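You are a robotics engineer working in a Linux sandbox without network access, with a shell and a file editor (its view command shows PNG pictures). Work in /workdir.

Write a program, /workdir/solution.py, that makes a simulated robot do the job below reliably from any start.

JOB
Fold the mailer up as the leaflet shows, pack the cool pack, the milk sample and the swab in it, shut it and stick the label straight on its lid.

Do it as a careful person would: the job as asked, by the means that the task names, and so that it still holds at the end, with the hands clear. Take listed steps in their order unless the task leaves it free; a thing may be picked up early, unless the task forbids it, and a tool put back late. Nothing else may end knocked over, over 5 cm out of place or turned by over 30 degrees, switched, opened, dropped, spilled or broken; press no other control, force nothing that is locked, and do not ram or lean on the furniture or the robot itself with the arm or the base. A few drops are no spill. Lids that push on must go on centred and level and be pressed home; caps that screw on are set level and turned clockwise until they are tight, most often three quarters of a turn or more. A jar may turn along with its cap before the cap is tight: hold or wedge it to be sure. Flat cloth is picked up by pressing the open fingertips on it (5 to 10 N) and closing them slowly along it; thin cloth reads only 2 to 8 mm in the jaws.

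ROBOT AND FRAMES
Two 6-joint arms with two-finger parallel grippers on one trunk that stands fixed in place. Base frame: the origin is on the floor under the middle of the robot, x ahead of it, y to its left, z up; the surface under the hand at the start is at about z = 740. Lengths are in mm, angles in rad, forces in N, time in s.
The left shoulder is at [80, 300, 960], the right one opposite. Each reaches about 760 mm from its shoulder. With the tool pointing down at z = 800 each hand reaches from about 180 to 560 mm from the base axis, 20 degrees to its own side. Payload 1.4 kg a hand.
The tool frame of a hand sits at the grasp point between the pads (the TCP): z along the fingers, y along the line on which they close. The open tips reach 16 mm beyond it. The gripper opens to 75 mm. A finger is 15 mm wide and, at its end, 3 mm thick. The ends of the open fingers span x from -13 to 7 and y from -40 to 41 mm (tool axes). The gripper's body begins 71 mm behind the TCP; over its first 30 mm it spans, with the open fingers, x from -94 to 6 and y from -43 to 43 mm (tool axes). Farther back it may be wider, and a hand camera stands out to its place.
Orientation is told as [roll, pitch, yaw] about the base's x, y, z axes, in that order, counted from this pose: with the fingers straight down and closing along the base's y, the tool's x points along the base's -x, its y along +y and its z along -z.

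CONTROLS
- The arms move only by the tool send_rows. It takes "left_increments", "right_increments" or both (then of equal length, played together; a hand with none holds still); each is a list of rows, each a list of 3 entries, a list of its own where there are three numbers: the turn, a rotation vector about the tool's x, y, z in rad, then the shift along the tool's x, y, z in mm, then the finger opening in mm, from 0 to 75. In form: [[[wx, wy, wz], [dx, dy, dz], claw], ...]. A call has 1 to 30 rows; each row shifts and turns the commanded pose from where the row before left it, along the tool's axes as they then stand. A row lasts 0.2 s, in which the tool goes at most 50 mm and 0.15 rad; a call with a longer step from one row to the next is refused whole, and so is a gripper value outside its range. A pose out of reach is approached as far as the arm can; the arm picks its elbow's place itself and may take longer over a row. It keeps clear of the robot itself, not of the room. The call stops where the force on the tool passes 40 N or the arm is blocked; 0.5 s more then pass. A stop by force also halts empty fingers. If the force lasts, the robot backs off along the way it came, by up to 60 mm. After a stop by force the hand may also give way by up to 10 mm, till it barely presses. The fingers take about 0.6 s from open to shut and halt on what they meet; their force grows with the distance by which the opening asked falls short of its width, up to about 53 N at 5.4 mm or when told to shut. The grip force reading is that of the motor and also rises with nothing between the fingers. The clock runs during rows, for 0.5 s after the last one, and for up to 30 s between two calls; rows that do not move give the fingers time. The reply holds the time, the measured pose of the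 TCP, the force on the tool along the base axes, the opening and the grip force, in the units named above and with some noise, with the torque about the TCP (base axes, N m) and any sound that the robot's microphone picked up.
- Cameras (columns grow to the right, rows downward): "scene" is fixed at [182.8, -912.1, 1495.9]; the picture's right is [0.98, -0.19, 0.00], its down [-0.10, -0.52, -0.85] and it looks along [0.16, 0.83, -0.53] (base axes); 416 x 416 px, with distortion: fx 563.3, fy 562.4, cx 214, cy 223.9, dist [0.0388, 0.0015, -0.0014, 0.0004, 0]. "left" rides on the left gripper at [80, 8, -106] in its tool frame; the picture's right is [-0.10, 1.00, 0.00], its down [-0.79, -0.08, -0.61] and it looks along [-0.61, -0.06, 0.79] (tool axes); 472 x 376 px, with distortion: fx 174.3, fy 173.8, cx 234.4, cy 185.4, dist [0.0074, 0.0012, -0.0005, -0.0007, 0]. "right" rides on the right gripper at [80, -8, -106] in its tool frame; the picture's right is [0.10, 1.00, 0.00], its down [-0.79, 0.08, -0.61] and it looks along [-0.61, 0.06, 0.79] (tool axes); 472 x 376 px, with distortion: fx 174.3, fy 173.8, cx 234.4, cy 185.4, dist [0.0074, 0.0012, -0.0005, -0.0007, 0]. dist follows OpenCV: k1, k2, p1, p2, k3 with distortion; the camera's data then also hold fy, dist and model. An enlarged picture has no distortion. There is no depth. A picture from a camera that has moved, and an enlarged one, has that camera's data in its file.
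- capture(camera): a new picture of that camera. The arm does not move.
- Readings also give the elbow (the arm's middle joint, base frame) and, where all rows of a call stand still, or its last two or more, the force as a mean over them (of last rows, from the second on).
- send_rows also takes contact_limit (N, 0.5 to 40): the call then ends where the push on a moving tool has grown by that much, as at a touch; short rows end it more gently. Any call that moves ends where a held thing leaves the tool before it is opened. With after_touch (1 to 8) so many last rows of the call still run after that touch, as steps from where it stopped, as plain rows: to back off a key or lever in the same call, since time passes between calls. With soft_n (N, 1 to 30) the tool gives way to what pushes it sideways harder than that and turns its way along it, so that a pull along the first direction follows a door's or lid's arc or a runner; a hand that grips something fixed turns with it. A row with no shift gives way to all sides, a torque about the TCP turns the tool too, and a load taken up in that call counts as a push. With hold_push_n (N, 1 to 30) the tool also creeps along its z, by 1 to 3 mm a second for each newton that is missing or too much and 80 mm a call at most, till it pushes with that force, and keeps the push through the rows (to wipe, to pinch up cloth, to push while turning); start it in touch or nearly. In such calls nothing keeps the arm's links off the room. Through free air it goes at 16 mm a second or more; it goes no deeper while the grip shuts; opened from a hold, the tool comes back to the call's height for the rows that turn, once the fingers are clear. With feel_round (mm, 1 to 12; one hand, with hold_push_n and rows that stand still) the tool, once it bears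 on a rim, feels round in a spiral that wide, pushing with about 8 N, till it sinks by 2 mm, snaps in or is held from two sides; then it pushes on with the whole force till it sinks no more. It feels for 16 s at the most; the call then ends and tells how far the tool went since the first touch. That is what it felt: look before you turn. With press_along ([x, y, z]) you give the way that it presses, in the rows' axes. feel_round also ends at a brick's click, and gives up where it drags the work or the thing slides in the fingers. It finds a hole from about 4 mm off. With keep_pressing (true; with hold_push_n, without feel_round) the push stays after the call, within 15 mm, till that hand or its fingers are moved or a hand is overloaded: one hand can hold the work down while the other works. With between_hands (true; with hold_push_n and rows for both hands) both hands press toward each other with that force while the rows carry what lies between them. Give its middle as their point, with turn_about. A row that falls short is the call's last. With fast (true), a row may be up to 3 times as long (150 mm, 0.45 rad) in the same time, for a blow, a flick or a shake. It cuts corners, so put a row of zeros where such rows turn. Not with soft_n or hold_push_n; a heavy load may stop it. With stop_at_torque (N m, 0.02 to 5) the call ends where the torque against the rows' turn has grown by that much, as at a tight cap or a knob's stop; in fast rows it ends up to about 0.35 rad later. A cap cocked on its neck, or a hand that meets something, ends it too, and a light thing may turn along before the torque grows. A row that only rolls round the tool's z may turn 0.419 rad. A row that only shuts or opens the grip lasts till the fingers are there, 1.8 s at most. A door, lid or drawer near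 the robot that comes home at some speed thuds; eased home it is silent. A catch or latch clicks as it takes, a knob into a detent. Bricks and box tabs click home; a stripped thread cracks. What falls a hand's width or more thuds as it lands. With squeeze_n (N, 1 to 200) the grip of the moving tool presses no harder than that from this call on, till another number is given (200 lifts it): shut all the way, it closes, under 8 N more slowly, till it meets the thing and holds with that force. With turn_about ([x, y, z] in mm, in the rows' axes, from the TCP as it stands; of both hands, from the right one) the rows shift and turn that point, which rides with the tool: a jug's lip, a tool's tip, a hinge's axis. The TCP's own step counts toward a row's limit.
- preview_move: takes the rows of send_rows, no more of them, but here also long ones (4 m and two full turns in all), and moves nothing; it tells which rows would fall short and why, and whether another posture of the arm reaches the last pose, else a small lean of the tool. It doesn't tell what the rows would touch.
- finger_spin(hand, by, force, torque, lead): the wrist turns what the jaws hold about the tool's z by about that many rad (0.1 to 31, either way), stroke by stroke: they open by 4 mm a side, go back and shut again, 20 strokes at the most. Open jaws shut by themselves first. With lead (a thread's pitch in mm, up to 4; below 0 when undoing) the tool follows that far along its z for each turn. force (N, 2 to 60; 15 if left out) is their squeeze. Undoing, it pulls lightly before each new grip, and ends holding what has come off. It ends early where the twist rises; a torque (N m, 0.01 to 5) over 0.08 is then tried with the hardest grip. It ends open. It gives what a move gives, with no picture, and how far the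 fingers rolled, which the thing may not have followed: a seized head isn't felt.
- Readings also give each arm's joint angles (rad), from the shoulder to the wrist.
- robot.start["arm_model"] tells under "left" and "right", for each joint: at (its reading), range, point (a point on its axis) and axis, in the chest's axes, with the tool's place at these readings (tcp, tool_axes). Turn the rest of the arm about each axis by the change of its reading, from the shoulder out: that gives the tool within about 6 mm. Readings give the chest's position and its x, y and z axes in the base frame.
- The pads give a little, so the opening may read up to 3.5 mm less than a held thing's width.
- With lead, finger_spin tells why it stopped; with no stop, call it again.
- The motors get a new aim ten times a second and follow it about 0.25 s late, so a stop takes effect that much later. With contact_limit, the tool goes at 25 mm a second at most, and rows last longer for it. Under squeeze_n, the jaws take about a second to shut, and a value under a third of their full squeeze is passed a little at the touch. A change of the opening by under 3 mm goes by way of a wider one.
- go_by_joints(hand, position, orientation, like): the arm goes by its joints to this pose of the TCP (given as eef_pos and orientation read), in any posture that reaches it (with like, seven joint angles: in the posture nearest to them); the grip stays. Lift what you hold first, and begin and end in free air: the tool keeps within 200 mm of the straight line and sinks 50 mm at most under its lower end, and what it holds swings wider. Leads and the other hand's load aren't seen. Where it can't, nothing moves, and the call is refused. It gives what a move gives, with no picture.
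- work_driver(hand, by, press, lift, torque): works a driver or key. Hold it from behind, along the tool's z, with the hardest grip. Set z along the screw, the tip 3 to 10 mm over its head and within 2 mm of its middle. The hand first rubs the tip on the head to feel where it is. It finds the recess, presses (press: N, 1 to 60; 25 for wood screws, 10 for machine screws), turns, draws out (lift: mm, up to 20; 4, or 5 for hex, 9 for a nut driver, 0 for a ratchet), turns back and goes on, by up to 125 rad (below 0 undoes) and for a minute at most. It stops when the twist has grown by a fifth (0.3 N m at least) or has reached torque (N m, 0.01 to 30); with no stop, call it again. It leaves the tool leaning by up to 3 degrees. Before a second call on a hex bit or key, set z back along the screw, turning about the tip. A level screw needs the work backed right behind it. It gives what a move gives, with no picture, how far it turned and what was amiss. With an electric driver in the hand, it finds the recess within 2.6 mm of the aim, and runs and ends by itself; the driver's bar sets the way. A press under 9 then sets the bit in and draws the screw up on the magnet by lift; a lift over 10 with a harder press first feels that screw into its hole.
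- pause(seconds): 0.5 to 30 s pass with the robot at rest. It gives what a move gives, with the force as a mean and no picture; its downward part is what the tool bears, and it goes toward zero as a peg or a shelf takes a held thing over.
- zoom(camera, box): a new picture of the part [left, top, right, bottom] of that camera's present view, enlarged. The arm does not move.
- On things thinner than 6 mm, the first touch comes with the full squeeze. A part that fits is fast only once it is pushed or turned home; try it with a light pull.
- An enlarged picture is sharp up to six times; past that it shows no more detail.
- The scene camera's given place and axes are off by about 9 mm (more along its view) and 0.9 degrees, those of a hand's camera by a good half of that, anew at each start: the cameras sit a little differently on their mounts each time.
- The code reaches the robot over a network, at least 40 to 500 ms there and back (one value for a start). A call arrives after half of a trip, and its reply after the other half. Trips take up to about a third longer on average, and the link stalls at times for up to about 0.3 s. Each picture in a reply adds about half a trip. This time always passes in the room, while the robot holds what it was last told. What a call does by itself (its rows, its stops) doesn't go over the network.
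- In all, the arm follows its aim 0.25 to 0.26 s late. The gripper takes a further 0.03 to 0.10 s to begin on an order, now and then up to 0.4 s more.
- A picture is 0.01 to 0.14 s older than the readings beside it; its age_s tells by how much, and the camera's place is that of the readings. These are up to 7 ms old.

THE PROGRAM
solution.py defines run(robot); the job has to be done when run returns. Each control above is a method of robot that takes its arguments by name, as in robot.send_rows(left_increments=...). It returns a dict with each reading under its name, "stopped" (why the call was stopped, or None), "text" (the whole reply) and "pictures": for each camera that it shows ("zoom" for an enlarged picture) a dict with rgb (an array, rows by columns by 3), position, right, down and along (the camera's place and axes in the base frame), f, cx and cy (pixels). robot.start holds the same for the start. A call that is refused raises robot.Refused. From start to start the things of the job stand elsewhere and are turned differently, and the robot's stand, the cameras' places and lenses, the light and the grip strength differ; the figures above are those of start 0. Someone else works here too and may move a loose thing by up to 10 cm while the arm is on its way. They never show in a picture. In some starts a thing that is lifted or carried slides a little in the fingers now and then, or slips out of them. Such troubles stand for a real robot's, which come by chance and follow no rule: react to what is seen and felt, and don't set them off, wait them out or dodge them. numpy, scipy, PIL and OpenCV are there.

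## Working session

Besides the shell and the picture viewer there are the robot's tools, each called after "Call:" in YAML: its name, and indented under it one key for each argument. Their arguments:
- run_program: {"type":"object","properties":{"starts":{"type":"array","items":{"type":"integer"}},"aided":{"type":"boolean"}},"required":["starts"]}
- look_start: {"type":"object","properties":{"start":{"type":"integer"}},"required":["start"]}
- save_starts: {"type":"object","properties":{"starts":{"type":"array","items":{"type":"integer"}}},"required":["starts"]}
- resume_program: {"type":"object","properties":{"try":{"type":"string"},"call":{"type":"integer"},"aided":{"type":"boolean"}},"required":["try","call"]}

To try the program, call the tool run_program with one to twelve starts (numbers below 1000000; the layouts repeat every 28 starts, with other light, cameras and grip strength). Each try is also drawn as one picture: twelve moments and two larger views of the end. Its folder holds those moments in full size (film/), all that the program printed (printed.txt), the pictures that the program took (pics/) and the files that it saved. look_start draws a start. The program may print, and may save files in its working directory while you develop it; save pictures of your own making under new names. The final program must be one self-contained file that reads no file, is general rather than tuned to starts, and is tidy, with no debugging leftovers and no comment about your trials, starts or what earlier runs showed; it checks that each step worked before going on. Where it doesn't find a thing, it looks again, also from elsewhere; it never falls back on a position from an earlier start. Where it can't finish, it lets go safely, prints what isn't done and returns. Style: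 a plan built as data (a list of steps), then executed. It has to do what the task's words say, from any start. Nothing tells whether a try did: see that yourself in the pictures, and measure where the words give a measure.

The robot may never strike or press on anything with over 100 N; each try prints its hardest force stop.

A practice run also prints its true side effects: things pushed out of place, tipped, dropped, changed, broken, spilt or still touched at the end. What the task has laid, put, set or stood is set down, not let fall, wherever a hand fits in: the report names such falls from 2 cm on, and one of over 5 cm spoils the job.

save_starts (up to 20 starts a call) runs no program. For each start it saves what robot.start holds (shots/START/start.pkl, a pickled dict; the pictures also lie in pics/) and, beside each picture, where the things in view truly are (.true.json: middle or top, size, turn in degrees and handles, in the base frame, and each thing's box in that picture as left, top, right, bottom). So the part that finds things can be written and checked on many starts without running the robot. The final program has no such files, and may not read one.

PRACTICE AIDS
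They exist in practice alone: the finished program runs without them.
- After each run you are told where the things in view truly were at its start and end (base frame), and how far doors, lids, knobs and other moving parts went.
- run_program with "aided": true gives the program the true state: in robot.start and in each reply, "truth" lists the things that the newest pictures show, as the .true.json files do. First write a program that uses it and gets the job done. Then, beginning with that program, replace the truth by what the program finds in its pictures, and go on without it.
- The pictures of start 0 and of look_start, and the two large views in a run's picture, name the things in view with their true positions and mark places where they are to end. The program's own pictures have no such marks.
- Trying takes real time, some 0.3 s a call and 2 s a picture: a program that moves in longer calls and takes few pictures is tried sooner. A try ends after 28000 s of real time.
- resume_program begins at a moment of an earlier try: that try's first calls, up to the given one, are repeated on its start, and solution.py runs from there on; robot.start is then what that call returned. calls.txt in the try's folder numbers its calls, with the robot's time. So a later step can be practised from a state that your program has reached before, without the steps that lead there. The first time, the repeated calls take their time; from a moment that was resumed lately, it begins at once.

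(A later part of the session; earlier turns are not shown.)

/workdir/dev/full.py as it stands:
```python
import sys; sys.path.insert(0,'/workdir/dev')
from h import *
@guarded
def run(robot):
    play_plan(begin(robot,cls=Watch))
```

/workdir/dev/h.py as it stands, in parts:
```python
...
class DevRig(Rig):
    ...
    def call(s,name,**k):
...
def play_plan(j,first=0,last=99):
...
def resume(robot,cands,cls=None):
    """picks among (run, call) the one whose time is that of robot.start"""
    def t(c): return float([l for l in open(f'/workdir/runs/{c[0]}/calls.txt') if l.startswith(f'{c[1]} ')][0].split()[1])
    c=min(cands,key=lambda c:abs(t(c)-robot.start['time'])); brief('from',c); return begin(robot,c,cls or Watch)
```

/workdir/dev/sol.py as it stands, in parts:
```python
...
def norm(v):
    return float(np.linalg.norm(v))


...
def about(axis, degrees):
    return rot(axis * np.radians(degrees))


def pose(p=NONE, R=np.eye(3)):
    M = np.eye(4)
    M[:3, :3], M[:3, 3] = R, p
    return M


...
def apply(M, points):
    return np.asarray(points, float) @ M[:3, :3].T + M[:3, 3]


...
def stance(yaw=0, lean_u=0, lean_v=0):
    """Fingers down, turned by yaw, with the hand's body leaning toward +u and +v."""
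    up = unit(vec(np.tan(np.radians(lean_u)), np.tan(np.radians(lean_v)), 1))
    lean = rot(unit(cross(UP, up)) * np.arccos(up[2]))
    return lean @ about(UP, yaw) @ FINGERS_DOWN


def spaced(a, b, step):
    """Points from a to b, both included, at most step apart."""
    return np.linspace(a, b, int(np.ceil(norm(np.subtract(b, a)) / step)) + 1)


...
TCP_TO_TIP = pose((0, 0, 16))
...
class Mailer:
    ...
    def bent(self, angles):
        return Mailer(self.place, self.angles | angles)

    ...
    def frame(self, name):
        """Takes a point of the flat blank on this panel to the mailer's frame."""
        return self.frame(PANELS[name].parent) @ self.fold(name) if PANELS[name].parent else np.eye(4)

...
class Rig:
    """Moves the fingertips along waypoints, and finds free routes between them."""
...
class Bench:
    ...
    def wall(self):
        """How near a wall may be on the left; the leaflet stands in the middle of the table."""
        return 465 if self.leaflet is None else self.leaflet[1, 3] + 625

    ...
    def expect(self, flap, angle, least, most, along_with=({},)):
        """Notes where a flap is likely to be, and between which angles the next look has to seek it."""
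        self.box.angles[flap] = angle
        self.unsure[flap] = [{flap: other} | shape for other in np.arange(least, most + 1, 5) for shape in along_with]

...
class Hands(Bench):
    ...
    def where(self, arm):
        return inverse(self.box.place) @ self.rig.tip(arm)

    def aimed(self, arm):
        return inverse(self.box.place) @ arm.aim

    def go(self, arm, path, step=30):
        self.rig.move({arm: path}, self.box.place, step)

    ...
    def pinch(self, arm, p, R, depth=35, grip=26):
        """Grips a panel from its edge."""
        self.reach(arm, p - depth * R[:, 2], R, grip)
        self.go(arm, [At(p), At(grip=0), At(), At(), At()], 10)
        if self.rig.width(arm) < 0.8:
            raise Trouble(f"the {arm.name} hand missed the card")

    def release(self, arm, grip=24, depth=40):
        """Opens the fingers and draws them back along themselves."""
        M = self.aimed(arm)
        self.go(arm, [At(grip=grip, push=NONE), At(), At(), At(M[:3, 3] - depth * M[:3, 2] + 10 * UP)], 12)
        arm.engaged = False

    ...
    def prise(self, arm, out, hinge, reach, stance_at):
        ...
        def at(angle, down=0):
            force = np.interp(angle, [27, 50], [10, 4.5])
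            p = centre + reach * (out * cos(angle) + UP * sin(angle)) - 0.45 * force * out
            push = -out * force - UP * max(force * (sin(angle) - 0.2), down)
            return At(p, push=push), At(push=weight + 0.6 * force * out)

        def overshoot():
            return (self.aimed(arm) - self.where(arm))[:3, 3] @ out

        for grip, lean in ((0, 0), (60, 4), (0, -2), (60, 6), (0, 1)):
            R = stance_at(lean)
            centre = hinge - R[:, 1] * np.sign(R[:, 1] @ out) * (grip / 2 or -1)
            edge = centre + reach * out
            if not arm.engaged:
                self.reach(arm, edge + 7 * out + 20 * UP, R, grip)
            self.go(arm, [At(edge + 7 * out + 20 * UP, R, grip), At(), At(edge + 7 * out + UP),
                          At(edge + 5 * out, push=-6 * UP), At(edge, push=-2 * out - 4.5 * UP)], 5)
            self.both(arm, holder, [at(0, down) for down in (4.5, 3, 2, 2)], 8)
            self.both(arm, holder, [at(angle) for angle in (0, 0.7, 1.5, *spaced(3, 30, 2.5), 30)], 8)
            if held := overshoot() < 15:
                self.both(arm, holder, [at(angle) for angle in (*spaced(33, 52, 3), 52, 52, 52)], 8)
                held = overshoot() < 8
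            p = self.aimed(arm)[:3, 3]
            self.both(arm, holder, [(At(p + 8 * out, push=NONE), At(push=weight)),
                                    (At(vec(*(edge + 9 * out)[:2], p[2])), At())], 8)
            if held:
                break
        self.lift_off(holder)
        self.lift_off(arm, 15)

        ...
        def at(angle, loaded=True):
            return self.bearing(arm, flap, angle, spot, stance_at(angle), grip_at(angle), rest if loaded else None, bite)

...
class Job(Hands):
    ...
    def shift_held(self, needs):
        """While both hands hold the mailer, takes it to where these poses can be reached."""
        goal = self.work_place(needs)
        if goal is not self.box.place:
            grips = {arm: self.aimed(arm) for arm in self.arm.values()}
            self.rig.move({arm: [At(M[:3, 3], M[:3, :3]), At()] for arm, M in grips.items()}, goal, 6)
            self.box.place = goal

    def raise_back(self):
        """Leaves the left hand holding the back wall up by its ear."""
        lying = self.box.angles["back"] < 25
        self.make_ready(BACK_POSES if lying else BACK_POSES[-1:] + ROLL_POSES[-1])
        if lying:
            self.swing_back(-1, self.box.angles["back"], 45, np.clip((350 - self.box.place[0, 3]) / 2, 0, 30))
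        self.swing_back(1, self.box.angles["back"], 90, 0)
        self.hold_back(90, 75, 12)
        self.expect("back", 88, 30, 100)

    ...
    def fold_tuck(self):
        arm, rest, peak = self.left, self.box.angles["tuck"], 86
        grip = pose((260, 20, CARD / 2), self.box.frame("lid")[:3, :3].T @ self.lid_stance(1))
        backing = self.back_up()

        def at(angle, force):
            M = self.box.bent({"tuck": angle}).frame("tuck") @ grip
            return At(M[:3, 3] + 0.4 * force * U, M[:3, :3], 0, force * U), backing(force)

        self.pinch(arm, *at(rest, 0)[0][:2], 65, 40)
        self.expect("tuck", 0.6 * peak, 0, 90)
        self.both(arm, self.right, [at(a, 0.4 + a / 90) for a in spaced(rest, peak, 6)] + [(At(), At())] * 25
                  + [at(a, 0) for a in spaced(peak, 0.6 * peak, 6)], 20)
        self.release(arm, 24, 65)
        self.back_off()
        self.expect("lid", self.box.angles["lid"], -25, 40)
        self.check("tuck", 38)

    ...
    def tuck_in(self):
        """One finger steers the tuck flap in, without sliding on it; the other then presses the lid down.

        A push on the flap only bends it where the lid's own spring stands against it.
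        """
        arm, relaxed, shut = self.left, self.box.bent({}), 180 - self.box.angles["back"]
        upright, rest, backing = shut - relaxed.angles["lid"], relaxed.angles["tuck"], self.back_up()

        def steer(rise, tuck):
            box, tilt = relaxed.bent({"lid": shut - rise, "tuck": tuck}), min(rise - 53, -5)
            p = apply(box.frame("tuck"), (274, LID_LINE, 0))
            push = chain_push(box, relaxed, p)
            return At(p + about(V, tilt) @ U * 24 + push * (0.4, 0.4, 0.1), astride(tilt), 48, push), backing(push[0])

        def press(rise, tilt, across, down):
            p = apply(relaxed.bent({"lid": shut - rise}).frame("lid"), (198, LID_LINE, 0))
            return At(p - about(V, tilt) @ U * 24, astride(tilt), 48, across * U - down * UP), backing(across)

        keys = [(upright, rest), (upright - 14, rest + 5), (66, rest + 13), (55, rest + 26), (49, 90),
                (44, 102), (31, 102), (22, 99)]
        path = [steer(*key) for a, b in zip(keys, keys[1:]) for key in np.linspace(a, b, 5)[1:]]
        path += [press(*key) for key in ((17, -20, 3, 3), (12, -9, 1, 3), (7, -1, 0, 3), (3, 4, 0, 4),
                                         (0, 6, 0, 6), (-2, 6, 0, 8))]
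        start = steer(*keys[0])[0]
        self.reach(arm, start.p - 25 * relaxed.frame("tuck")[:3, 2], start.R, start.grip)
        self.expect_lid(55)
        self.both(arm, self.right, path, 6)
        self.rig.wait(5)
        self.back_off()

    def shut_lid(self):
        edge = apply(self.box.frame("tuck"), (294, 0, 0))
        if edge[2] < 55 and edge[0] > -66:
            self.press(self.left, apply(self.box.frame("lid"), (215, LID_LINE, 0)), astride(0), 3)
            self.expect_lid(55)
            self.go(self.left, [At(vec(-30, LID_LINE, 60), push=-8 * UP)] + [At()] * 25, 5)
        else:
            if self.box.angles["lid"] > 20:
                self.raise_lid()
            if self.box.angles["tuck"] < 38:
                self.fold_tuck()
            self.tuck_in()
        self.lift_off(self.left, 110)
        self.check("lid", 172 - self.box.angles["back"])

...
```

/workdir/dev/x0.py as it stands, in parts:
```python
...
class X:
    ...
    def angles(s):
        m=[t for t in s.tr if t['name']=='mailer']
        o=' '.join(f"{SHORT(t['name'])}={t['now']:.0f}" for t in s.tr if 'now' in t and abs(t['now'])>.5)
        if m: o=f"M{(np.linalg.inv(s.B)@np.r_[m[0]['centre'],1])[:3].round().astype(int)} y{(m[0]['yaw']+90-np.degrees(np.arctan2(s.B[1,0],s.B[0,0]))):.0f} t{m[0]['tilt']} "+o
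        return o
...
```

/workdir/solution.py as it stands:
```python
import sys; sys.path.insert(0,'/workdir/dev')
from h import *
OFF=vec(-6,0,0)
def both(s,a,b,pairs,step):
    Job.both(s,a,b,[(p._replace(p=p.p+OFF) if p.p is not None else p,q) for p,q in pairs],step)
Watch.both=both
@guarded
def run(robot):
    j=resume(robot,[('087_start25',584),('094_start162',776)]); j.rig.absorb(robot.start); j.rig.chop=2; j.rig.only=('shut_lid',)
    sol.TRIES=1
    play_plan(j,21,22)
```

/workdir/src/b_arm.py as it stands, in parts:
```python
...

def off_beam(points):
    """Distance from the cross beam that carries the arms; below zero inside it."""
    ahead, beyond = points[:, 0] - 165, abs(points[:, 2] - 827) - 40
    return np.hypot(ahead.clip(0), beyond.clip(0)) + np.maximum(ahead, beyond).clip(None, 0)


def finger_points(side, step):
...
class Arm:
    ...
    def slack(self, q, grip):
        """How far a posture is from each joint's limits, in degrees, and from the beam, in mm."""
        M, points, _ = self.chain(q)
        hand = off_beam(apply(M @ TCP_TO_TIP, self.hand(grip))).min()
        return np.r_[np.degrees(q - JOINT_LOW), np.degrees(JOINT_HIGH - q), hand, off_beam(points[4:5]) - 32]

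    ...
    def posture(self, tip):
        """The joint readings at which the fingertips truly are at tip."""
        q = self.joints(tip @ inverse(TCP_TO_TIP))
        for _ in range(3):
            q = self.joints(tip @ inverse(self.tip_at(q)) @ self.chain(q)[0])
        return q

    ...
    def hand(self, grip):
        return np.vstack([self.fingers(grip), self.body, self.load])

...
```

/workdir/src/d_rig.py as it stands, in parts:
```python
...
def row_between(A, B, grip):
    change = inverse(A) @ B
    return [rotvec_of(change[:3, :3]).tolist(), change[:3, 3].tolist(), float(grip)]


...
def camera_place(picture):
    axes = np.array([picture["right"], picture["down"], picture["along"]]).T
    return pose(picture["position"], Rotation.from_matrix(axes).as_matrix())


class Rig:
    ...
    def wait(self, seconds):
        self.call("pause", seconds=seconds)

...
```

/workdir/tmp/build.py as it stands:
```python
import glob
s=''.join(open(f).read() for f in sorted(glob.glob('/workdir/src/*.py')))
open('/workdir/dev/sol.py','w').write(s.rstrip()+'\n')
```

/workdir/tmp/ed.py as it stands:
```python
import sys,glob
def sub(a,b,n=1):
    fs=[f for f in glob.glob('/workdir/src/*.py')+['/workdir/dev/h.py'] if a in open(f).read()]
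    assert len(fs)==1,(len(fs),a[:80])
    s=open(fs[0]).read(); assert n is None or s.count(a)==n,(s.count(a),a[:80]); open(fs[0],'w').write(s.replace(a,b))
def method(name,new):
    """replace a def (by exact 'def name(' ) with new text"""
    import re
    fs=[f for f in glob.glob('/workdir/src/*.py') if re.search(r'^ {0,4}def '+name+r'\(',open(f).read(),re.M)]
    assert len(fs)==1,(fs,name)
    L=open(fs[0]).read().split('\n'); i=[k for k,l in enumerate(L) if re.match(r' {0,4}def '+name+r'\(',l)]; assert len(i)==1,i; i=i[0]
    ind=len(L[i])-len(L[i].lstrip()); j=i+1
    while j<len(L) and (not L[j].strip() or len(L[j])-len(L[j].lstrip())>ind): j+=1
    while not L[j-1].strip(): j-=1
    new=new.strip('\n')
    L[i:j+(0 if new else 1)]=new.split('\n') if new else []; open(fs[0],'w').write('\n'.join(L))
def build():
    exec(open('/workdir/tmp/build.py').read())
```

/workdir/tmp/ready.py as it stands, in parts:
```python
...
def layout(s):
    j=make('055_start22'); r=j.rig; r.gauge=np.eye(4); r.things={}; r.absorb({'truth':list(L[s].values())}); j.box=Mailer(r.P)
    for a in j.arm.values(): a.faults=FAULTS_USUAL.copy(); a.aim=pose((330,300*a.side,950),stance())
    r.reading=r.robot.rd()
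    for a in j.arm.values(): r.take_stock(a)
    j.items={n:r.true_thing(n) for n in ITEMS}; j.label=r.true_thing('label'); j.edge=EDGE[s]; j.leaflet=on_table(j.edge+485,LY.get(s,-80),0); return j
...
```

```bash
cd /workdir; cat > tmp/e.py <<'E'
from ed import *
sub('''        self.both(arm, self.right, path, 6)
        self.rig.wait(5)
''','''        self.both(arm, self.right, path[:12], 6)
        shift = U * np.clip((self.lag(self.right) - self.lag(arm)) @ U - 2, -10, 3)
        self.both(arm, self.right, [(at._replace(p=at.p + shift), behind) for at, behind in path[12:]], 6)
        self.rig.wait(5)
''')
sub('''        A push on the flap only bends it where the lid's own spring stands against it.
''','''        A push on the flap only bends it where the lid's own spring stands against it.  Bent too
        little it misses the box, and too much it jams on the wings; so the arms' lag is made up for.
''')
sub('''    def go(self, arm, path, step=30):''','''    def lag(self, arm):
        """Where the fingertips are, counted from where they should be."""
        return (self.where(arm) - self.aimed(arm))[:3, 3]

    def go(self, arm, path, step=30):''')
sub('''        def overshoot():
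            return (self.aimed(arm) - self.where(arm))[:3, 3] @ out

''','')
sub('if held := overshoot() < 15:','if held := self.lag(arm) @ out > -15:')
sub('held = overshoot() < 8','held = self.lag(arm) @ out > -8')
sub('''        arm, rest, peak = self.left, self.box.angles["tuck"], 86
''','''        """Leaves the tuck flap half folded, so that it will spring against the front wall."""
        arm, rest = self.left, self.box.angles["tuck"]
        peak = 86 if abs(rest) < 16 else 100 if rest < TUCK_FOLDED else 66 - rest / 2
''')
sub('''self.expect("tuck", 0.6 * peak, 0, 90)''','''self.expect("tuck", TUCK_FOLDED, 0, 90)''')
sub('''[at(a, 0.4 + a / 90) for a in spaced(rest, peak, 6)]''','''[at(a, (0.4 + a / 90) * (peak > rest)) for a in spaced(rest, peak, 6)]''')
sub('''spaced(peak, 0.6 * peak, 6)], 20)''','''spaced(peak, TUCK_FOLDED, 6)], 20)''')
sub('''            if self.box.angles["tuck"] < 38:''','''            if not 38 < self.box.angles["tuck"] < 66:''')
sub('''SCOOP = ''','''TUCK_FOLDED = 51
SCOOP = ''')
build()
E
cd tmp && python e.py; cd ..; cat > dev/roll.py <<'E'
import sys; sys.path.insert(0,'/workdir/dev')
from h import *
@guarded
def run(robot):
    j=resume(robot,[('094_start148',349),('094_start145',457)]); j.rig.chop=2; j.rig.only=['stand_strip']
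    sol.TRIES=1
    play_plan(j,13,15)
E
cp dev/roll.py solution.py; (cd tmp; nohup python ready.py 0 1 2 3 4 5 6 7 8 9 10 11 12 13 14 15 16 17 18 19 20 21 22 23 24 25 26 27 > ready1.txt 2>&1 &)
```

```text
(no output)
```

Call:
resume_program:
  try: "094_start148"
  call: 349
  aided: true

```text
start 148: the program ran to its end; ended at 855 s after 114 calls; force stops 0; side effects: none; picture: runs/100_start148/film.png
truly, at the start (base frame, mm): mailer middle [426.0, -51.0, 741.0], turned -74.0 degrees; cool pack middle [396.0, 345.0, 750.0], turned -152.0 degrees; mailer inside top [430.0, -49.0, 743.0], turned -74.0 degrees; milk sample middle [537.0, 232.0, 757.0], turned 118.0 degrees; swab middle [637.0, 262.0, 748.0], turned 77.0 degrees; label middle [398.0, -356.0, 815.0], turned -109.0 degrees; black lead middle [388.0, -530.0, 743.0]; label feeder middle [434.0, -369.0, 777.0], turned -109.0 degrees; red lead middle [388.0, -640.0, 743.0]; black plug middle [507.0, -496.0, 746.0], turned -90.0 degrees; black plug middle [507.0, -564.0, 746.0], turned -90.0 degrees; red plug middle [507.0, -674.0, 746.0], turned -90.0 degrees; battery pack middle [495.0, -770.0, 811.0], turned -90.0 degrees; mailer right inner wall middle [478.0, -232.0, 741.0], turned to 0.0 degrees (shut 90.0, open 0.0); mailer right front ear middle [372.0, -184.0, 741.0], turned to -0.0 degrees (shut 90.0, open 0.0); mailer right wall top middle [469.0, -200.0, 741.0], turned to 0.0 degrees (shut 90.0, open 0.0)
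truly, at the end (base frame, mm): mailer middle [372.0, 37.0, 741.0], turned -90.0 degrees; cool pack middle [396.0, 345.0, 750.0], turned -152.0 degrees; mailer inside top [376.0, 37.0, 743.0], turned -90.0 degrees; milk sample middle [537.0, 232.0, 757.0], turned 118.0 degrees; swab middle [637.0, 262.0, 748.0], turned 77.0 degrees; label middle [398.0, -356.0, 815.0], turned -109.0 degrees; mailer left lid wing middle [443.0, 138.0, 860.0], turned to 0.1 degrees (shut 90.0, open 0.0); label feeder middle [434.0, -369.0, 777.0], turned -109.0 degrees; mailer left wall top middle [372.0, 124.0, 803.0], turned to 89.3 degrees (shut 90.0, open 0.0); mailer left front ear middle [338.0, 125.0, 772.0], turned to 89.5 degrees (shut 90.0, open 0.0); mailer left outer wall middle [372.0, 128.0, 772.0], turned to 89.5 degrees (shut 90.0, open 0.0); mailer left inner wall middle [372.0, 121.0, 773.0], turned to 90.0 degrees (shut 90.0, open 0.0); mailer left back ear middle [408.0, 124.0, 773.0], turned to 89.5 degrees (shut 90.0, open 0.0); mailer right lid wing middle [442.0, -66.0, 860.0], turned to 0.1 degrees (shut 90.0, open 0.0); mailer tuck flap middle [451.0, 36.0, 943.0], turned to -0.0 degrees (shut 90.0, open 0.0); mailer right wall top middle [371.0, -51.0, 802.0], turned to 90.6 degrees (shut 90.0, open 0.0)
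truly, parts that move: mailer right inner wall turns from 90 (shut) to 0 (open) degrees: 0 at the start, 0 to 98.1 on the way, 88.7 at the end; mailer right front ear turns from 90 (shut) to 0 (open) degrees: -0 at the start, -27.9 to 155.1 on the way, 89.5 at the end; mailer right wall top turns from 90 (shut) to 0 (open) degrees: 0 at the start, 0 to 99.6 on the way, 90.6 at the end; mailer right outer wall turns from 90 (shut) to 0 (open) degrees: -0 at the start, -1.1 to 90.5 on the way, 89.5 at the end; mailer front wall turns from 90 (shut) to 0 (open) degrees: 0 at the start, 0 to 147 on the way, 86 at the end; mailer right back ear turns from 90 (shut) to 0 (open) degrees: 0 at the start, 0 to 148.1 on the way, 89.5 at the end; mailer left inner wall turns from 90 (shut) to 0 (open) degrees: 0 at the start, 0 to 99.4 on the way, 90 at the end; mailer left wall top turns from 90 (shut) to 0 (open) degrees: 0 at the start, -0.3 to 94.1 on the way, 89.3 at the end
```

```bash
cd /workdir; cut -c1-170 $(ls -d runs/* | tail -1)/log.txt | grep -v " pv \|travel"; cat tmp/ready1.txt
```

```text
## from ('094_start148', 349)
===== 349 before 13 t=632 cpu=1
## 13 raise the back wall and roll the right side over its ears @ 349
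## 349 slide to (370.0,15.0,0.0)
352 press l[2 107 3]e[2 1 2] | 
355 press r[1 -109 1]e[1 -3 -1] | 
356 slide l[-32 115 3]e[-1 1 1] r[-47 -101 1]e[2 -4 -1] | M(-38,7,-3) 
## 364 look (1.4,-0.7,-0.0) drift4 | err ri+10 
367 pinch r[96 -88 37]e[1 -0 -0]g2.0 | rbe=90
368 swing_back r[59 -89 52]e[0 -1 -1]g2.0 | back=45
371 pinch l[60 86 57]e[1 -1 4]g1.7 | lbe=90
372 shift_held l[62 113 57]e[-1 -5 4]g1.7 r[59 -63 52]e[-0 -5 -0]g2.0 | M(0,23,-1) rbe=91 lbe=88
373 release r[29 -89 88]e[1 -2 -1]g23.6 | M(-1,-8,1) rbe=87
374 swing_back l[24 84 40]e[1 -3 3]g1.7 | M(6,-8,2) 
375 hold_back l[22 93 38]e[-2 -4 1]d35g1.7 | t1 M(6,-7,2) lbe=73
## 378 look (-0.5,2.2,0.7) drift10 back=90 | err front-4 ri+9 
381 stand_strip r[-8 -214 6]e[0 -4 -0] | t1 M(0,-2,-1) 
382 stand_strip r[-9 -192 48]e[-1 -3 -1] | t1 ri=13 rt=26 ro=9
383 stand_strip r[-8 -150 81]e[-0 -3 -1] | t1 M(-1,-1,-1) rt=28 ro=38
384 stand_strip r[-8 -101 87]e[0 -1 1] | t1 M(-1,-1,-2) ri=10 rt=23 ro=76
385 stand_strip r[-8 -101 87]e[0 -1 1] | t1 M(-1,-1,-2) 
386 stand_strip r[-8 -101 87]e[0 -1 1] | t1 M(-1,-1,-2) 
387 stand_strip r[-8 -101 87]e[0 -1 1] | t1 M(-1,-1,-2) 
388 stand_strip r[-8 -101 87]e[0 -1 1] | t1 M(-1,-1,-2) 
389 stand_strip r[-8 -101 87]e[0 -1 1] | t1 M(-1,-1,-2) 
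390 stand_strip r[-8 -187 54]e[0 -2 -1] | t1 M(-1,-1,-2) ri=6 rt=15 ro=41
391 stand_strip r[-8 -149 22]e[-0 -2 -0] | t1 M(-1,-1,-2) 
392 stand_strip r[-9 -119 44]e[-1 -2 -1]g15.8 | t1 M(-2,-1,-2) ro=68 lbe=74
393 stand_strip r[-8 -102 46]e[-0 -0 -0]g15.8 | t1 M(-2,-0,-2) ro=88 rbe=89
394 stand_strip r[-8 -97 73]e[-0 -0 -1]g15.8 | t1 M(-2,0,-3) 
395 stand_strip r[-9 -89 66]e[-1 -1 0]g16.9 | M(-3,1,-3) ri=10 rt=30 ro=90
396 stand_strip r[-10 -90 62]e[-2 1 2]g24.4 | M(-3,2,-3) rt=34
397 hold_back l[26 100 41]e[1 -1 2]g1.7 | M(-3,3,-4) rt=31
398 roll_strip r[-9 -83 52]e[-1 5 3]d28g18.6 | M(-3,4,-4) ri=14 rt=100
400 roll_strip r[-6 -81 19]e[2 5 8]d18g19.3 | M(-1,4,-3) ri=79 rfe=93 rt=85 rbe=94
401 lock_strip r[-7 -84 24]e[1 2 -2]g21.1 | t3 M(-3,-3,-3) ri=86 rfe=89 rt=82 rbe=90 lo=2
 !! ['heard: click, click']
402 lock_strip r[-11 -89 4]e[-3 -2 -3]g14.7 | M(-1,-0,-2) ri=98
403 lock_strip r[-7 -90 74]e[1 -4 -2]g22.3 | M(-1,-0,-2) 
404 lock_strip r[-7 -88 67]e[1 -3 -0]g2.8 | M(-1,-0,-2) 
405 lock_strip r[-9 -90 60]e[-1 -4 -2]d30g2.7 | M(-1,0,-2) ri=89 rt=92
## 409 look (0.6,-0.8,0.3) drift1 ro=90 rt=91 ri=89 | err rbe-5 
410 hold_back l[21 81 42]e[0 -3 3]g1.7 | M(1,-1,1) lbe=98 back=88
411 release l[-4 77 82]e[0 -3 2]g23.7 | M(1,-1,1) lbe=89 back=84
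## 417 look (1.7,0.9,0.6) drift1 back=84 | err tuck+5 lbe+11 rbe-7 
===== 417 before 14 t=764 cpu=7
## 14 roll the left side over its ears @ 417
420 pinch r[-61 -37 37]e[-0 -2 -1]g2.5 | M(1,-2,-2) 
421 close_side r[-62 -37 36]e[-1 -2 -2]d13g2.7 | M(0,-1,-2) 
424 stand_strip l[-7 215 7]e[1 5 0] | M(0,-1,-2) lo=-0
425 stand_strip l[-8 189 51]e[-0 0 2] | M(0,-1,-2) li=36 lt=9 lo=9
426 stand_strip l[-6 146 84]e[2 -1 2] | M(0,-1,-2) lo=41
427 stand_strip l[-7 97 92]e[1 -3 5] | M(0,-1,-2) li=29 lt=7 lo=78
428 stand_strip l[-7 97 92]e[1 -3 5] | M(0,-1,-2) 
429 stand_strip l[-7 97 92]e[1 -3 5] | M(0,-1,-2) 
430 stand_strip l[-7 97 92]e[1 -3 5] | M(0,-1,-2) 
431 stand_strip l[-7 97 92]e[1 -3 5] | M(0,-1,-2) 
432 stand_strip l[-7 97 92]e[1 -3 5] | M(0,-1,-2) 
433 stand_strip l[-7 183 59]e[1 -2 4] | M(0,-1,-2) li=19 lt=1 lo=43
434 stand_strip l[-9 145 25]e[-1 -2 2] | M(0,-1,-2) 
435 stand_strip l[-8 116 46]e[-0 -2 2]g16.2 | M(0,-1,-2) lo=74
436 stand_strip l[-8 100 48]e[-0 -1 1]g16.1 | M(0,-1,-2) lo=90 lbe=90 lfe=90
437 stand_strip l[-6 96 76]e[2 -1 3]g16.2 | M(1,-0,-2) lt=4
438 stand_strip l[-6 86 71]e[2 -2 5]g17.6 | M(1,-0,-2) li=38 lt=20 lbe=92 lfe=94
439 stand_strip l[-5 86 68]e[3 -5 8]d16g24.0 | M(1,-0,-2) lt=25
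 !! ['stopped in row 5 (left hand): the held thing left the tool; the commanded pose is now the measured one']
441 roll_strip l[-5 86 49]e[3 -2 1]d27g16.8 | M(1,-1,-3) li=58 lt=93 lbe=90 lfe=90
 !! ['heard: click, click']
443 roll_strip l[-14 89 11]e[-6 3 0]g11.2 | M(-0,-0,-2) li=99 lt=81
444 lock_strip l[-11 87 73]e[-3 1 -3]g22.5 | M(-1,-1,-3) 
445 lock_strip l[-11 86 67]e[-3 0 -0]g2.9 | M(-1,-1,-3) 
446 lock_strip l[-16 89 59]e[-8 3 -3]d25g3.0 | M(-1,-1,-3) li=90 lt=89
## 451 look (-1.3,1.5,-0.1) drift1 lo=90 lt=89 li=90 | err tuck+5 lfe-5 lbe+10 rbe-7 
452 release r[-60 -64 77]e[-1 -0 -1]g23.9 | M(-1,-3,-1) 
## 459 look (0.2,-0.3,0.3) drift3 back=84 | err tuck+8 lfe-6 lbe+10 rbe-8 ro-4 
===== 459 end t=849 cpu=10
## END cpu10 floor=0 front=86 back=84 lid=-0 tuck=-0 lfe=90 lbe=90 lw=0 lo=90 lt=89 li=90 rfe=90 rbe=90 rw=0 ro=90 rt=91 ri=89 cool(24.0,308.0,-152.0) milk(165.0,195.0,11
== 0 e 200 (293,23,-7) #2S(370,15,0) g40 #9C cool #9S(370,75,0) #12S(330,15,0) #13M(350,30,0) #14M(350,30,0) g9 g4 g4 cpu 68
== 1 e 150 (327,-89,-4) g38 #2C cool g38 #2C milk g27 #2C swab #2S(370,135,20) #4S(320,15,0) #13M(370,15,0) #14M(370,15,0) g9 g4 g25 #17C swab g6 cpu 66
== 2 e 100 (289,-56,-49) g27 #2C cool g29 #2C swab #2S(269,39,-17) #2S(410,135,15) g28 #2C swab #4S(340,135,5) #13S(290,135,0) g39 #13C milk
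    FAIL #13 NoRoute: the right hand can't reach [400.  47. 806.] @ command < <genexpr> < route < travel < travel < reach < pinch < swing_back < raise_back < c cpu 34
== 3 e 250 (378,-65,7) DRAW g40 #2C cool g40 #2C swab #2S(390,15,0) #13M(390,15,0) #14M(390,15,0) g9 g4 g4 #22S(380,0,20) #22M(380,0,20) cpu 68
== 4 e 150 (254,9,8) g40 #2C cool g38 #2C milk g35 #2C swab #2S(370,135,20) #4S(320,15,0) #13M(370,90,0) #14M(370,90,0) g39 #15C cool g2 g4 g4 cpu 66
== 5 e 150 (282,-74,-14) g40 #2C cool g38 #2C milk g40 #2C swab #2S(370,135,20) #4S(320,15,0) #13M(370,15,0) #14M(370,15,0) g9 g4 g25 #17C swab g6 cpu 71
== 6 e 250 (361,-111,-5) g40 #2C cool g40 #2C milk g31 #2C swab #2S(390,15,0) #13M(390,15,0) #14M(390,15,0) g9 g4 g4 #22S(380,0,20) #22M(380,0,20) cpu 64
== 7 e 200 (391,-42,7) #2S(370,15,0) #13M(370,15,0) #14M(370,15,0) g40 #15C cool g13 g4 g7 #22S(380,0,20) #22M(380,0,20) cpu 64
== 8 e 250 (426,-50,16) #9S(370,15,0) #13M(370,45,0) #14M(370,45,0) g9 g4 g5 cpu 60
== 9 e 300 (464,15,-32) g40 #2C milk g40 #2C swab #2S(440,15,0) #13S(380,15,0) #13M(380,15,0) #14M(380,15,0) g9 g4 g4 cpu 70
== 10 e 200 (320,-18,-14) g40 #2C cool g40 #2C milk #2S(370,15,0) #13M(370,15,0) #14M(370,15,0) g9 g4 g7 cpu 66
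== 11 e 200 (355,-66,-23) g40 #2C cool g31 #2C swab #2S(370,15,0) #13M(370,30,0) #14M(370,30,0) g9 g4 g4 cpu 63
== 12 e 200 (355,21,17) g40 #2C milk g31 #2C swab #12S(370,45,0) #13M(370,90,0) #14M(370,90,0) g9 g4 g4 cpu 66
== 13 e 150 (344,-38,-37) g40 #2C cool g36 #2C milk g40 #2C swab #2S(321,77,0) #2S(370,135,20) #4S(320,15,0) #13M(370,15,0) #14M(370,15,0) g9 g4 g25 #17C swab g6 #22S(380,0,20) #22M(380,0,20) cpu 80
```

```bash
cd /workdir; cat > tmp/a.py <<'E'
import sys; sys.path.insert(0,'/workdir/tmp')
from ready import *
for s in range(28):
    try: j=layout(s)
    except KeyError: continue
    o=[]
    for t in (40,32,25,18):
        for yaw in (90,-90):
            R=about(V,-t)@stance(yaw); start=vec(-42.8,0,-9.6)+18*vec(cos(t),0,sin(t))
            sl=[j.right.slack(j.right.posture(j.label@pose(p,R)),g) for p,g in ((start-35*vec(sin(40),0,-cos(40)),36),(start,36),(vec(-25,0,15),14),(vec(15,0,90),0))]
            sl=np.min(sl,0); o.append(f'{sl.min():.0f}@{sl.argmin()}')
    if min(max(int(a.split('@')[0]) for a in o[:2]),99)<14: print(s,xyy(j.label),o)
E
python tmp/a.py; tail -n +16 tmp/ready1.txt
```

```text
2 (239.0,-478.0,22.0) ['-61@11', '-24@12', '-56@5', '-18@12', '-61@11', '-12@12', '-60@11', '-7@12']
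20 (342.0,-446.0,-32.0) ['10@8', '7@8', '18@8', '15@8', '24@8', '22@8', '31@8', '29@8']
== 14 e 250 (424,53,36) g40 #4C cool #4S(370,15,0) #13M(370,15,0) #14M(370,15,0) g9 g4 g4 cpu 64
```

```bash
cd /workdir; ls runs/094_start144/pics | head -4; ls shots/2/pics shots/2 2>/dev/null| head; python - <<'E'
import cv2,json,numpy as np,glob
f='runs/094_start144/film/05_402s.png'
im=cv2.imread(f); print(im.shape)
d=json.load(open(glob.glob('runs/094_start144/pics/000_scene.json')[0])); print(d)
im=cv2.resize(im,None,fx=2,fy=2); k=im.shape[1]/ d.get('width',im.shape[1]/2)
for y in (400,450,500,550,600,-400,-450,-500,-550):
  for x in (165,0):
    p=np.array([x,y,867.])-d['position']; z=p@d['along']; u=d['cx']+d['f']*(p@d['right'])/z; v=d['cy']+d['f']*(p@d['down'])/z
    cv2.circle(im,(int(u*k),int(v*k)),3,(0,0,255),-1); cv2.putText(im,str(y),(int(u*k)+4,int(v*k)),0,.4,(0,255,255))
cv2.imwrite('tmp/m.png',im)
E
```

```text
000_left.json
000_left.png
000_right.json
000_right.png
shots/2:
pics
start.pkl

shots/2/pics:
000_left.json
000_left.png
000_left.true.json
000_right.json
000_right.png
(400, 640, 3)
{'position': [206.4, -637.0, 1416.3], 'right': [0.9854, -0.1703, 0.0], 'down': [-0.1177, -0.6809, -0.7229], 'along': [0.1231, 0.7123, -0.691], 'f': 410.0, 'cx': 214.0, 'cy': 223.9, 'fy': 409.3, 'dist': [0.0388, 0.0015, -0.0014, 0.0004, 0], 'model': 'radial', 'age_s': 0.048}
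```

View /workdir/tmp/m.png

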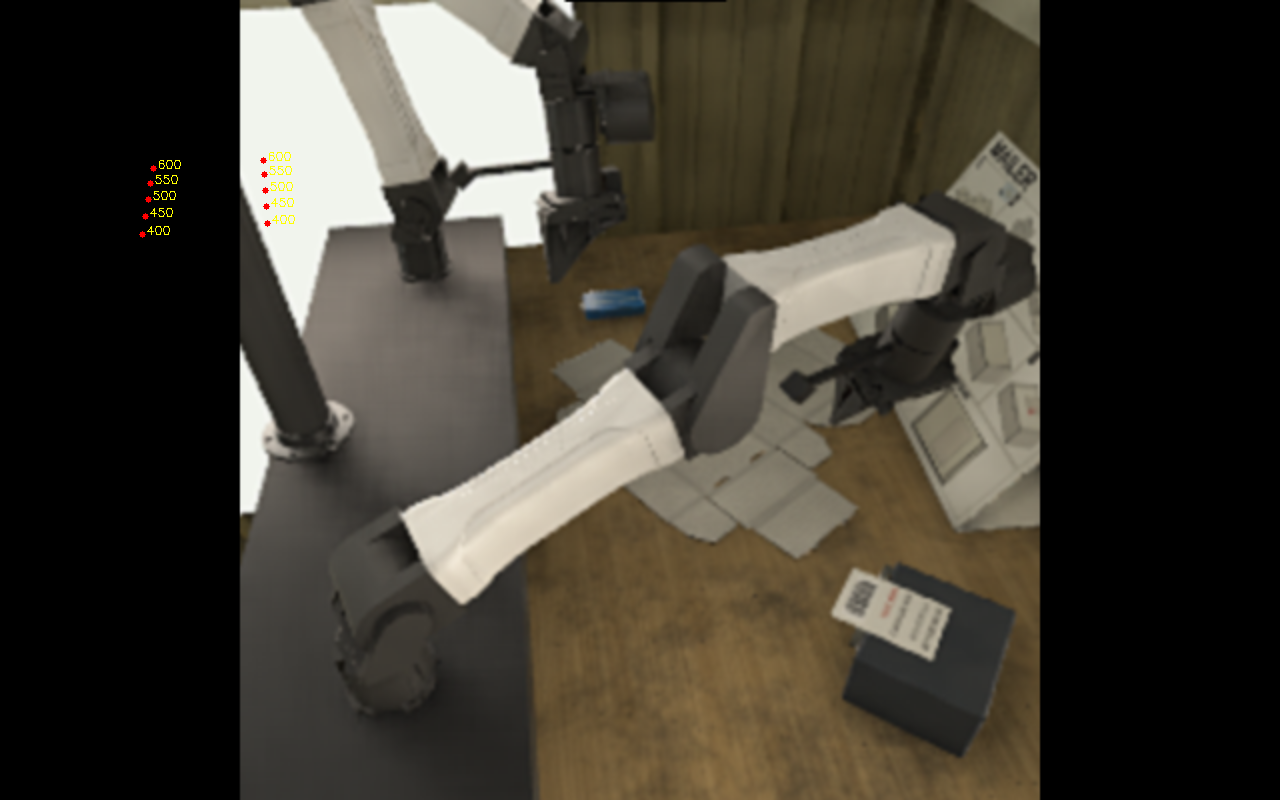

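```bash
cd /workdir; cat > solution.py <<'E'
import sys; sys.path.insert(0,'/workdir/dev')
from h import *
def run(robot):
    r=Rig(robot)
    for a in (r.right,r.left):
        s=a.side
        P=[pose((300,450*s,1000),stance(60*s)),pose((200,600*s,1000),stance(90*s)),pose((120,600*s,900),stance(90*s)),pose((120,600*s,850),stance(90*s))]+[pose((120,y*s,850),stance(90*s)) for y in range(520,390,-5)]
        sent=[a.sent]+P
        t=r.call('preview_move',**{a.name+'_increments':[row_between(A,B,0) for A,B in zip(sent,sent[1:])][:30]})['text']; print(t[:400])
        M=P[4]@TCP_TO_TIP; h=apply(M,a.hand(0)); h=h[h[:,2]<867]; print(h.min(0),h.max(0))
E
echo
```

```text
(no output)
```

Call:
run_program:
  starts: [2]
  aided: true

```text
start 2: the program ran to its end; ended at 1 s after 2 calls; force stops 0; side effects: none; picture: runs/101_start2/film.png
truly, at the start (base frame, mm): mailer middle [290.0, -57.0, 741.0], turned -139.0 degrees; cool pack middle [220.0, 200.0, 750.0], turned 179.0 degrees; mailer inside top [293.0, -60.0, 743.0], turned -139.0 degrees; milk sample middle [226.0, 309.0, 757.0], turned -147.0 degrees; swab middle [348.0, 208.0, 748.0], turned 150.0 degrees; label middle [239.0, -478.0, 815.0], turned -68.0 degrees; mailer back wall middle [349.0, -124.0, 741.0], turned to -0.0 degrees (shut 90.0, open 0.0); mailer right back ear middle [262.0, -198.0, 741.0], turned to 0.0 degrees (shut 90.0, open 0.0); mailer right outer wall middle [198.0, -136.0, 741.0], turned to -0.0 degrees (shut 90.0, open 0.0); mailer lid middle [406.0, -191.0, 741.0], turned to -0.0 degrees (shut 90.0, open 0.0); mailer right lid wing middle [330.0, -258.0, 741.0], turned to 0.0 degrees (shut 90.0, open 0.0); mailer left front ear middle [318.0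, 84.0, 741.0], turned to -0.0 degrees (shut 90.0, open 0.0); mailer right wall top middle [173.0, -158.0, 741.0], turned to 0.0 degrees (shut 90.0, open 0.0); mailer right inner wall middle [147.0, -180.0, 741.0], turned to 0.0 degrees (shut 90.0, open 0.0); mailer left back ear middle [434.0, -49.0, 741.0], turned to 0.0 degrees (shut 90.0, open 0.0); mailer front wall middle [232.0, 11.0, 741.0], turned to 0.0 degrees (shut 90.0, open 0.0)
truly, at the end (base frame, mm): mailer middle [290.0, -57.0, 741.0], turned -139.0 degrees; cool pack middle [220.0, 200.0, 750.0], turned 179.0 degrees; mailer inside top [293.0, -60.0, 743.0], turned -139.0 degrees; milk sample middle [226.0, 309.0, 757.0], turned -147.0 degrees; swab middle [348.0, 208.0, 748.0], turned 150.0 degrees; label middle [239.0, -478.0, 815.0], turned -68.0 degrees; mailer back wall middle [349.0, -124.0, 741.0], turned to -0.0 degrees (shut 90.0, open 0.0); mailer right back ear middle [262.0, -198.0, 741.0], turned to 0.0 degrees (shut 90.0, open 0.0); mailer right outer wall middle [198.0, -136.0, 741.0], turned to -0.0 degrees (shut 90.0, open 0.0); mailer lid middle [406.0, -191.0, 741.0], turned to -0.0 degrees (shut 90.0, open 0.0); mailer right lid wing middle [330.0, -258.0, 741.0], turned to 0.0 degrees (shut 90.0, open 0.0); mailer left front ear middle [318.0, 84.0, 741.0], turned to -0.0 degrees (shut 90.0, open 0.0); mailer right wall top middle [173.0, -158.0, 741.0], turned to 0.0 degrees (shut 90.0, open 0.0); mailer right inner wall middle [147.0, -180.0, 741.0], turned to 0.0 degrees (shut 90.0, open 0.0); mailer left back ear middle [434.0, -49.0, 741.0], turned to 0.0 degrees (shut 90.0, open 0.0); mailer front wall middle [232.0, 11.0, 741.0], turned to 0.0 degrees (shut 90.0,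 open 0.0)
truly, parts that move: mailer back wall turns from 90 (shut) to 0 (open) degrees: -0 at the start, -0 to -0 on the way, -0 at the end; mailer right back ear turns from 90 (shut) to 0 (open) degrees: 0 at the start, 0 to 0 on the way, 0 at the end; mailer right outer wall turns from 90 (shut) to 0 (open) degrees: -0 at the start, -0 to -0 on the way, -0 at the end; mailer lid turns from 90 (shut) to 0 (open) degrees: -0 at the start, -0 to -0 on the way, -0 at the end; mailer right lid wing turns from 90 (shut) to 0 (open) degrees: 0 at the start, 0 to 0 on the way, 0 at the end; mailer left front ear turns from 90 (shut) to 0 (open) degrees: -0 at the start, -0 to -0 on the way, -0 at the end; mailer right wall top turns from 90 (shut) to 0 (open) degrees: 0 at the start, 0 to 0 on the way, 0 at the end; mailer right inner wall turns from 90 (shut) to 0 (open) degrees: 0 at the start, 0 to 0 on the way, 0 at the end
right hand would fall short: row 20, 21, 22, 23, 24, 25, 26, 27, 28, 29, 30 (row 20: the arm would meet the robot's body; short by 4.0 mm and 0.0 rad; no clear posture reaches the last pose from here)
[ 110.3 -551.   834. ] [ 129.7 -514.   865.3]
left hand would fall short: row 20, 21, 22, 23, 24, 25, 26, 27, 28, 29, 30 (row 20: the arm would meet the robot's body; short by 4.0 mm and 0.0 rad; no clear posture reaches the last pose from here)
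[110.3 514.  834. ] [129.7 551.  865.3]
```

```bash
cd /workdir; cat > tmp/e.py <<'E'
from ed import *
method('off_beam','''
def off_beam(points):
    """Distance from the cross beam that carries the arms; below zero inside it."""
    beyond = abs(points - (0, 0, 827)) - (165, 440, 40)
    return np.linalg.norm(beyond.clip(0), axis=1) + beyond.max(1).clip(None, 0)
''')
method('swing_back','''
    def swing_back(self, s, end, leans):
        """Turns the back wall up by one of its ears, gripped firmly; the other hand hands it over."""
        arm, partner, ear, start = self.arm[s], self.arm[-s], ("back ear", s), self.box.angles["back"]

        def at(angle, lean):
            F = self.box.bent({ear: 90, "back": angle}).frame(ear)
            return At(apply(F, (95, 124 * s, CARD / 2)), stance(0, lean + start - angle + 3 * s))

        def room(lean):
            first, last = (self.box.place @ pose(*at(angle, lean)[:2]) for angle in (start, end))
            return min(12, *(arm.slack(arm.posture(tip), 36).min() for tip in (first @ pose(-32 * UP), last)))

        lean = max(leans, key=room)
        self.pinch(arm, *at(start, lean)[:2], 32, 36)
        if partner.engaged:
            self.shift_held(BOX_POSES)
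            self.release(partner)
        self.go(arm, [at(a, lean) for a in spaced(start, end, 4)[1:]] + [At(push=-2 * UP)], 8)
        self.box.angles.update({ear: 90, "back": end})
''')
sub('''self.swing_back(-1, self.box.angles["back"], 45, np.clip((350 - self.box.place[0, 3]) / 2, 0, 30))''','''self.swing_back(-1, 45, range(0, 31, 5))''')
sub('''self.swing_back(1, self.box.angles["back"], 90, 0)''','''self.swing_back(1, 90, [0])''')
build()
E
cd tmp && python e.py; python a.py; tail -n +17 ready1.txt; python ready.py 2
```

```text
20 (342.0,-446.0,-32.0) ['10@8', '7@8', '18@8', '15@8', '24@8', '22@8', '31@8', '29@8']
== 15 e 250 (333,-85,0) g40 #2C cool g40 #2C milk g40 #2C swab #2S(390,15,0) #13M(390,15,0) #14M(390,15,0) g9 g4 g4 cpu 63
== 2 e 100 (289,-56,-49) g27 #2C cool g29 #2C swab #2S(269,39,-17) #2S(410,135,15) g28 #2C swab #4S(340,135,5) #13S(290,135,0) g39 #13C milk #13M(360,90,-5) #14M(360,90,-5) g9 g5 g32 #17C swab g4 #22S(380,0,20) #22M(380,0,20) cpu 123
```

```bash
cd /workdir; pkill -f ready.py; tail -n +17 tmp/ready1.txt; cp dev/full.py solution.py; cp dev/sol.py tmp/sol_A.py
```

```text
== 15 e 250 (333,-85,0) g40 #2C cool g40 #2C milk g40 #2C swab #2S(390,15,0) #13M(390,15,0) #14M(390,15,0) g9 g4 g4 cpu 63
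== 16 e 300 (431,68,-34) g40 #2C cool #2S(440,15,0) #13S(380,15,0) #13M(380,15,0) #14M(380,15,0) g9 g4 g5 cpu 72
== 17 e 200 (337,-146,-9) g40 #2C cool g32 #2C swab #2S(370,15,0) #13M(370,15,0) #14M(370,15,0) g9 g4 g4 cpu 64
```

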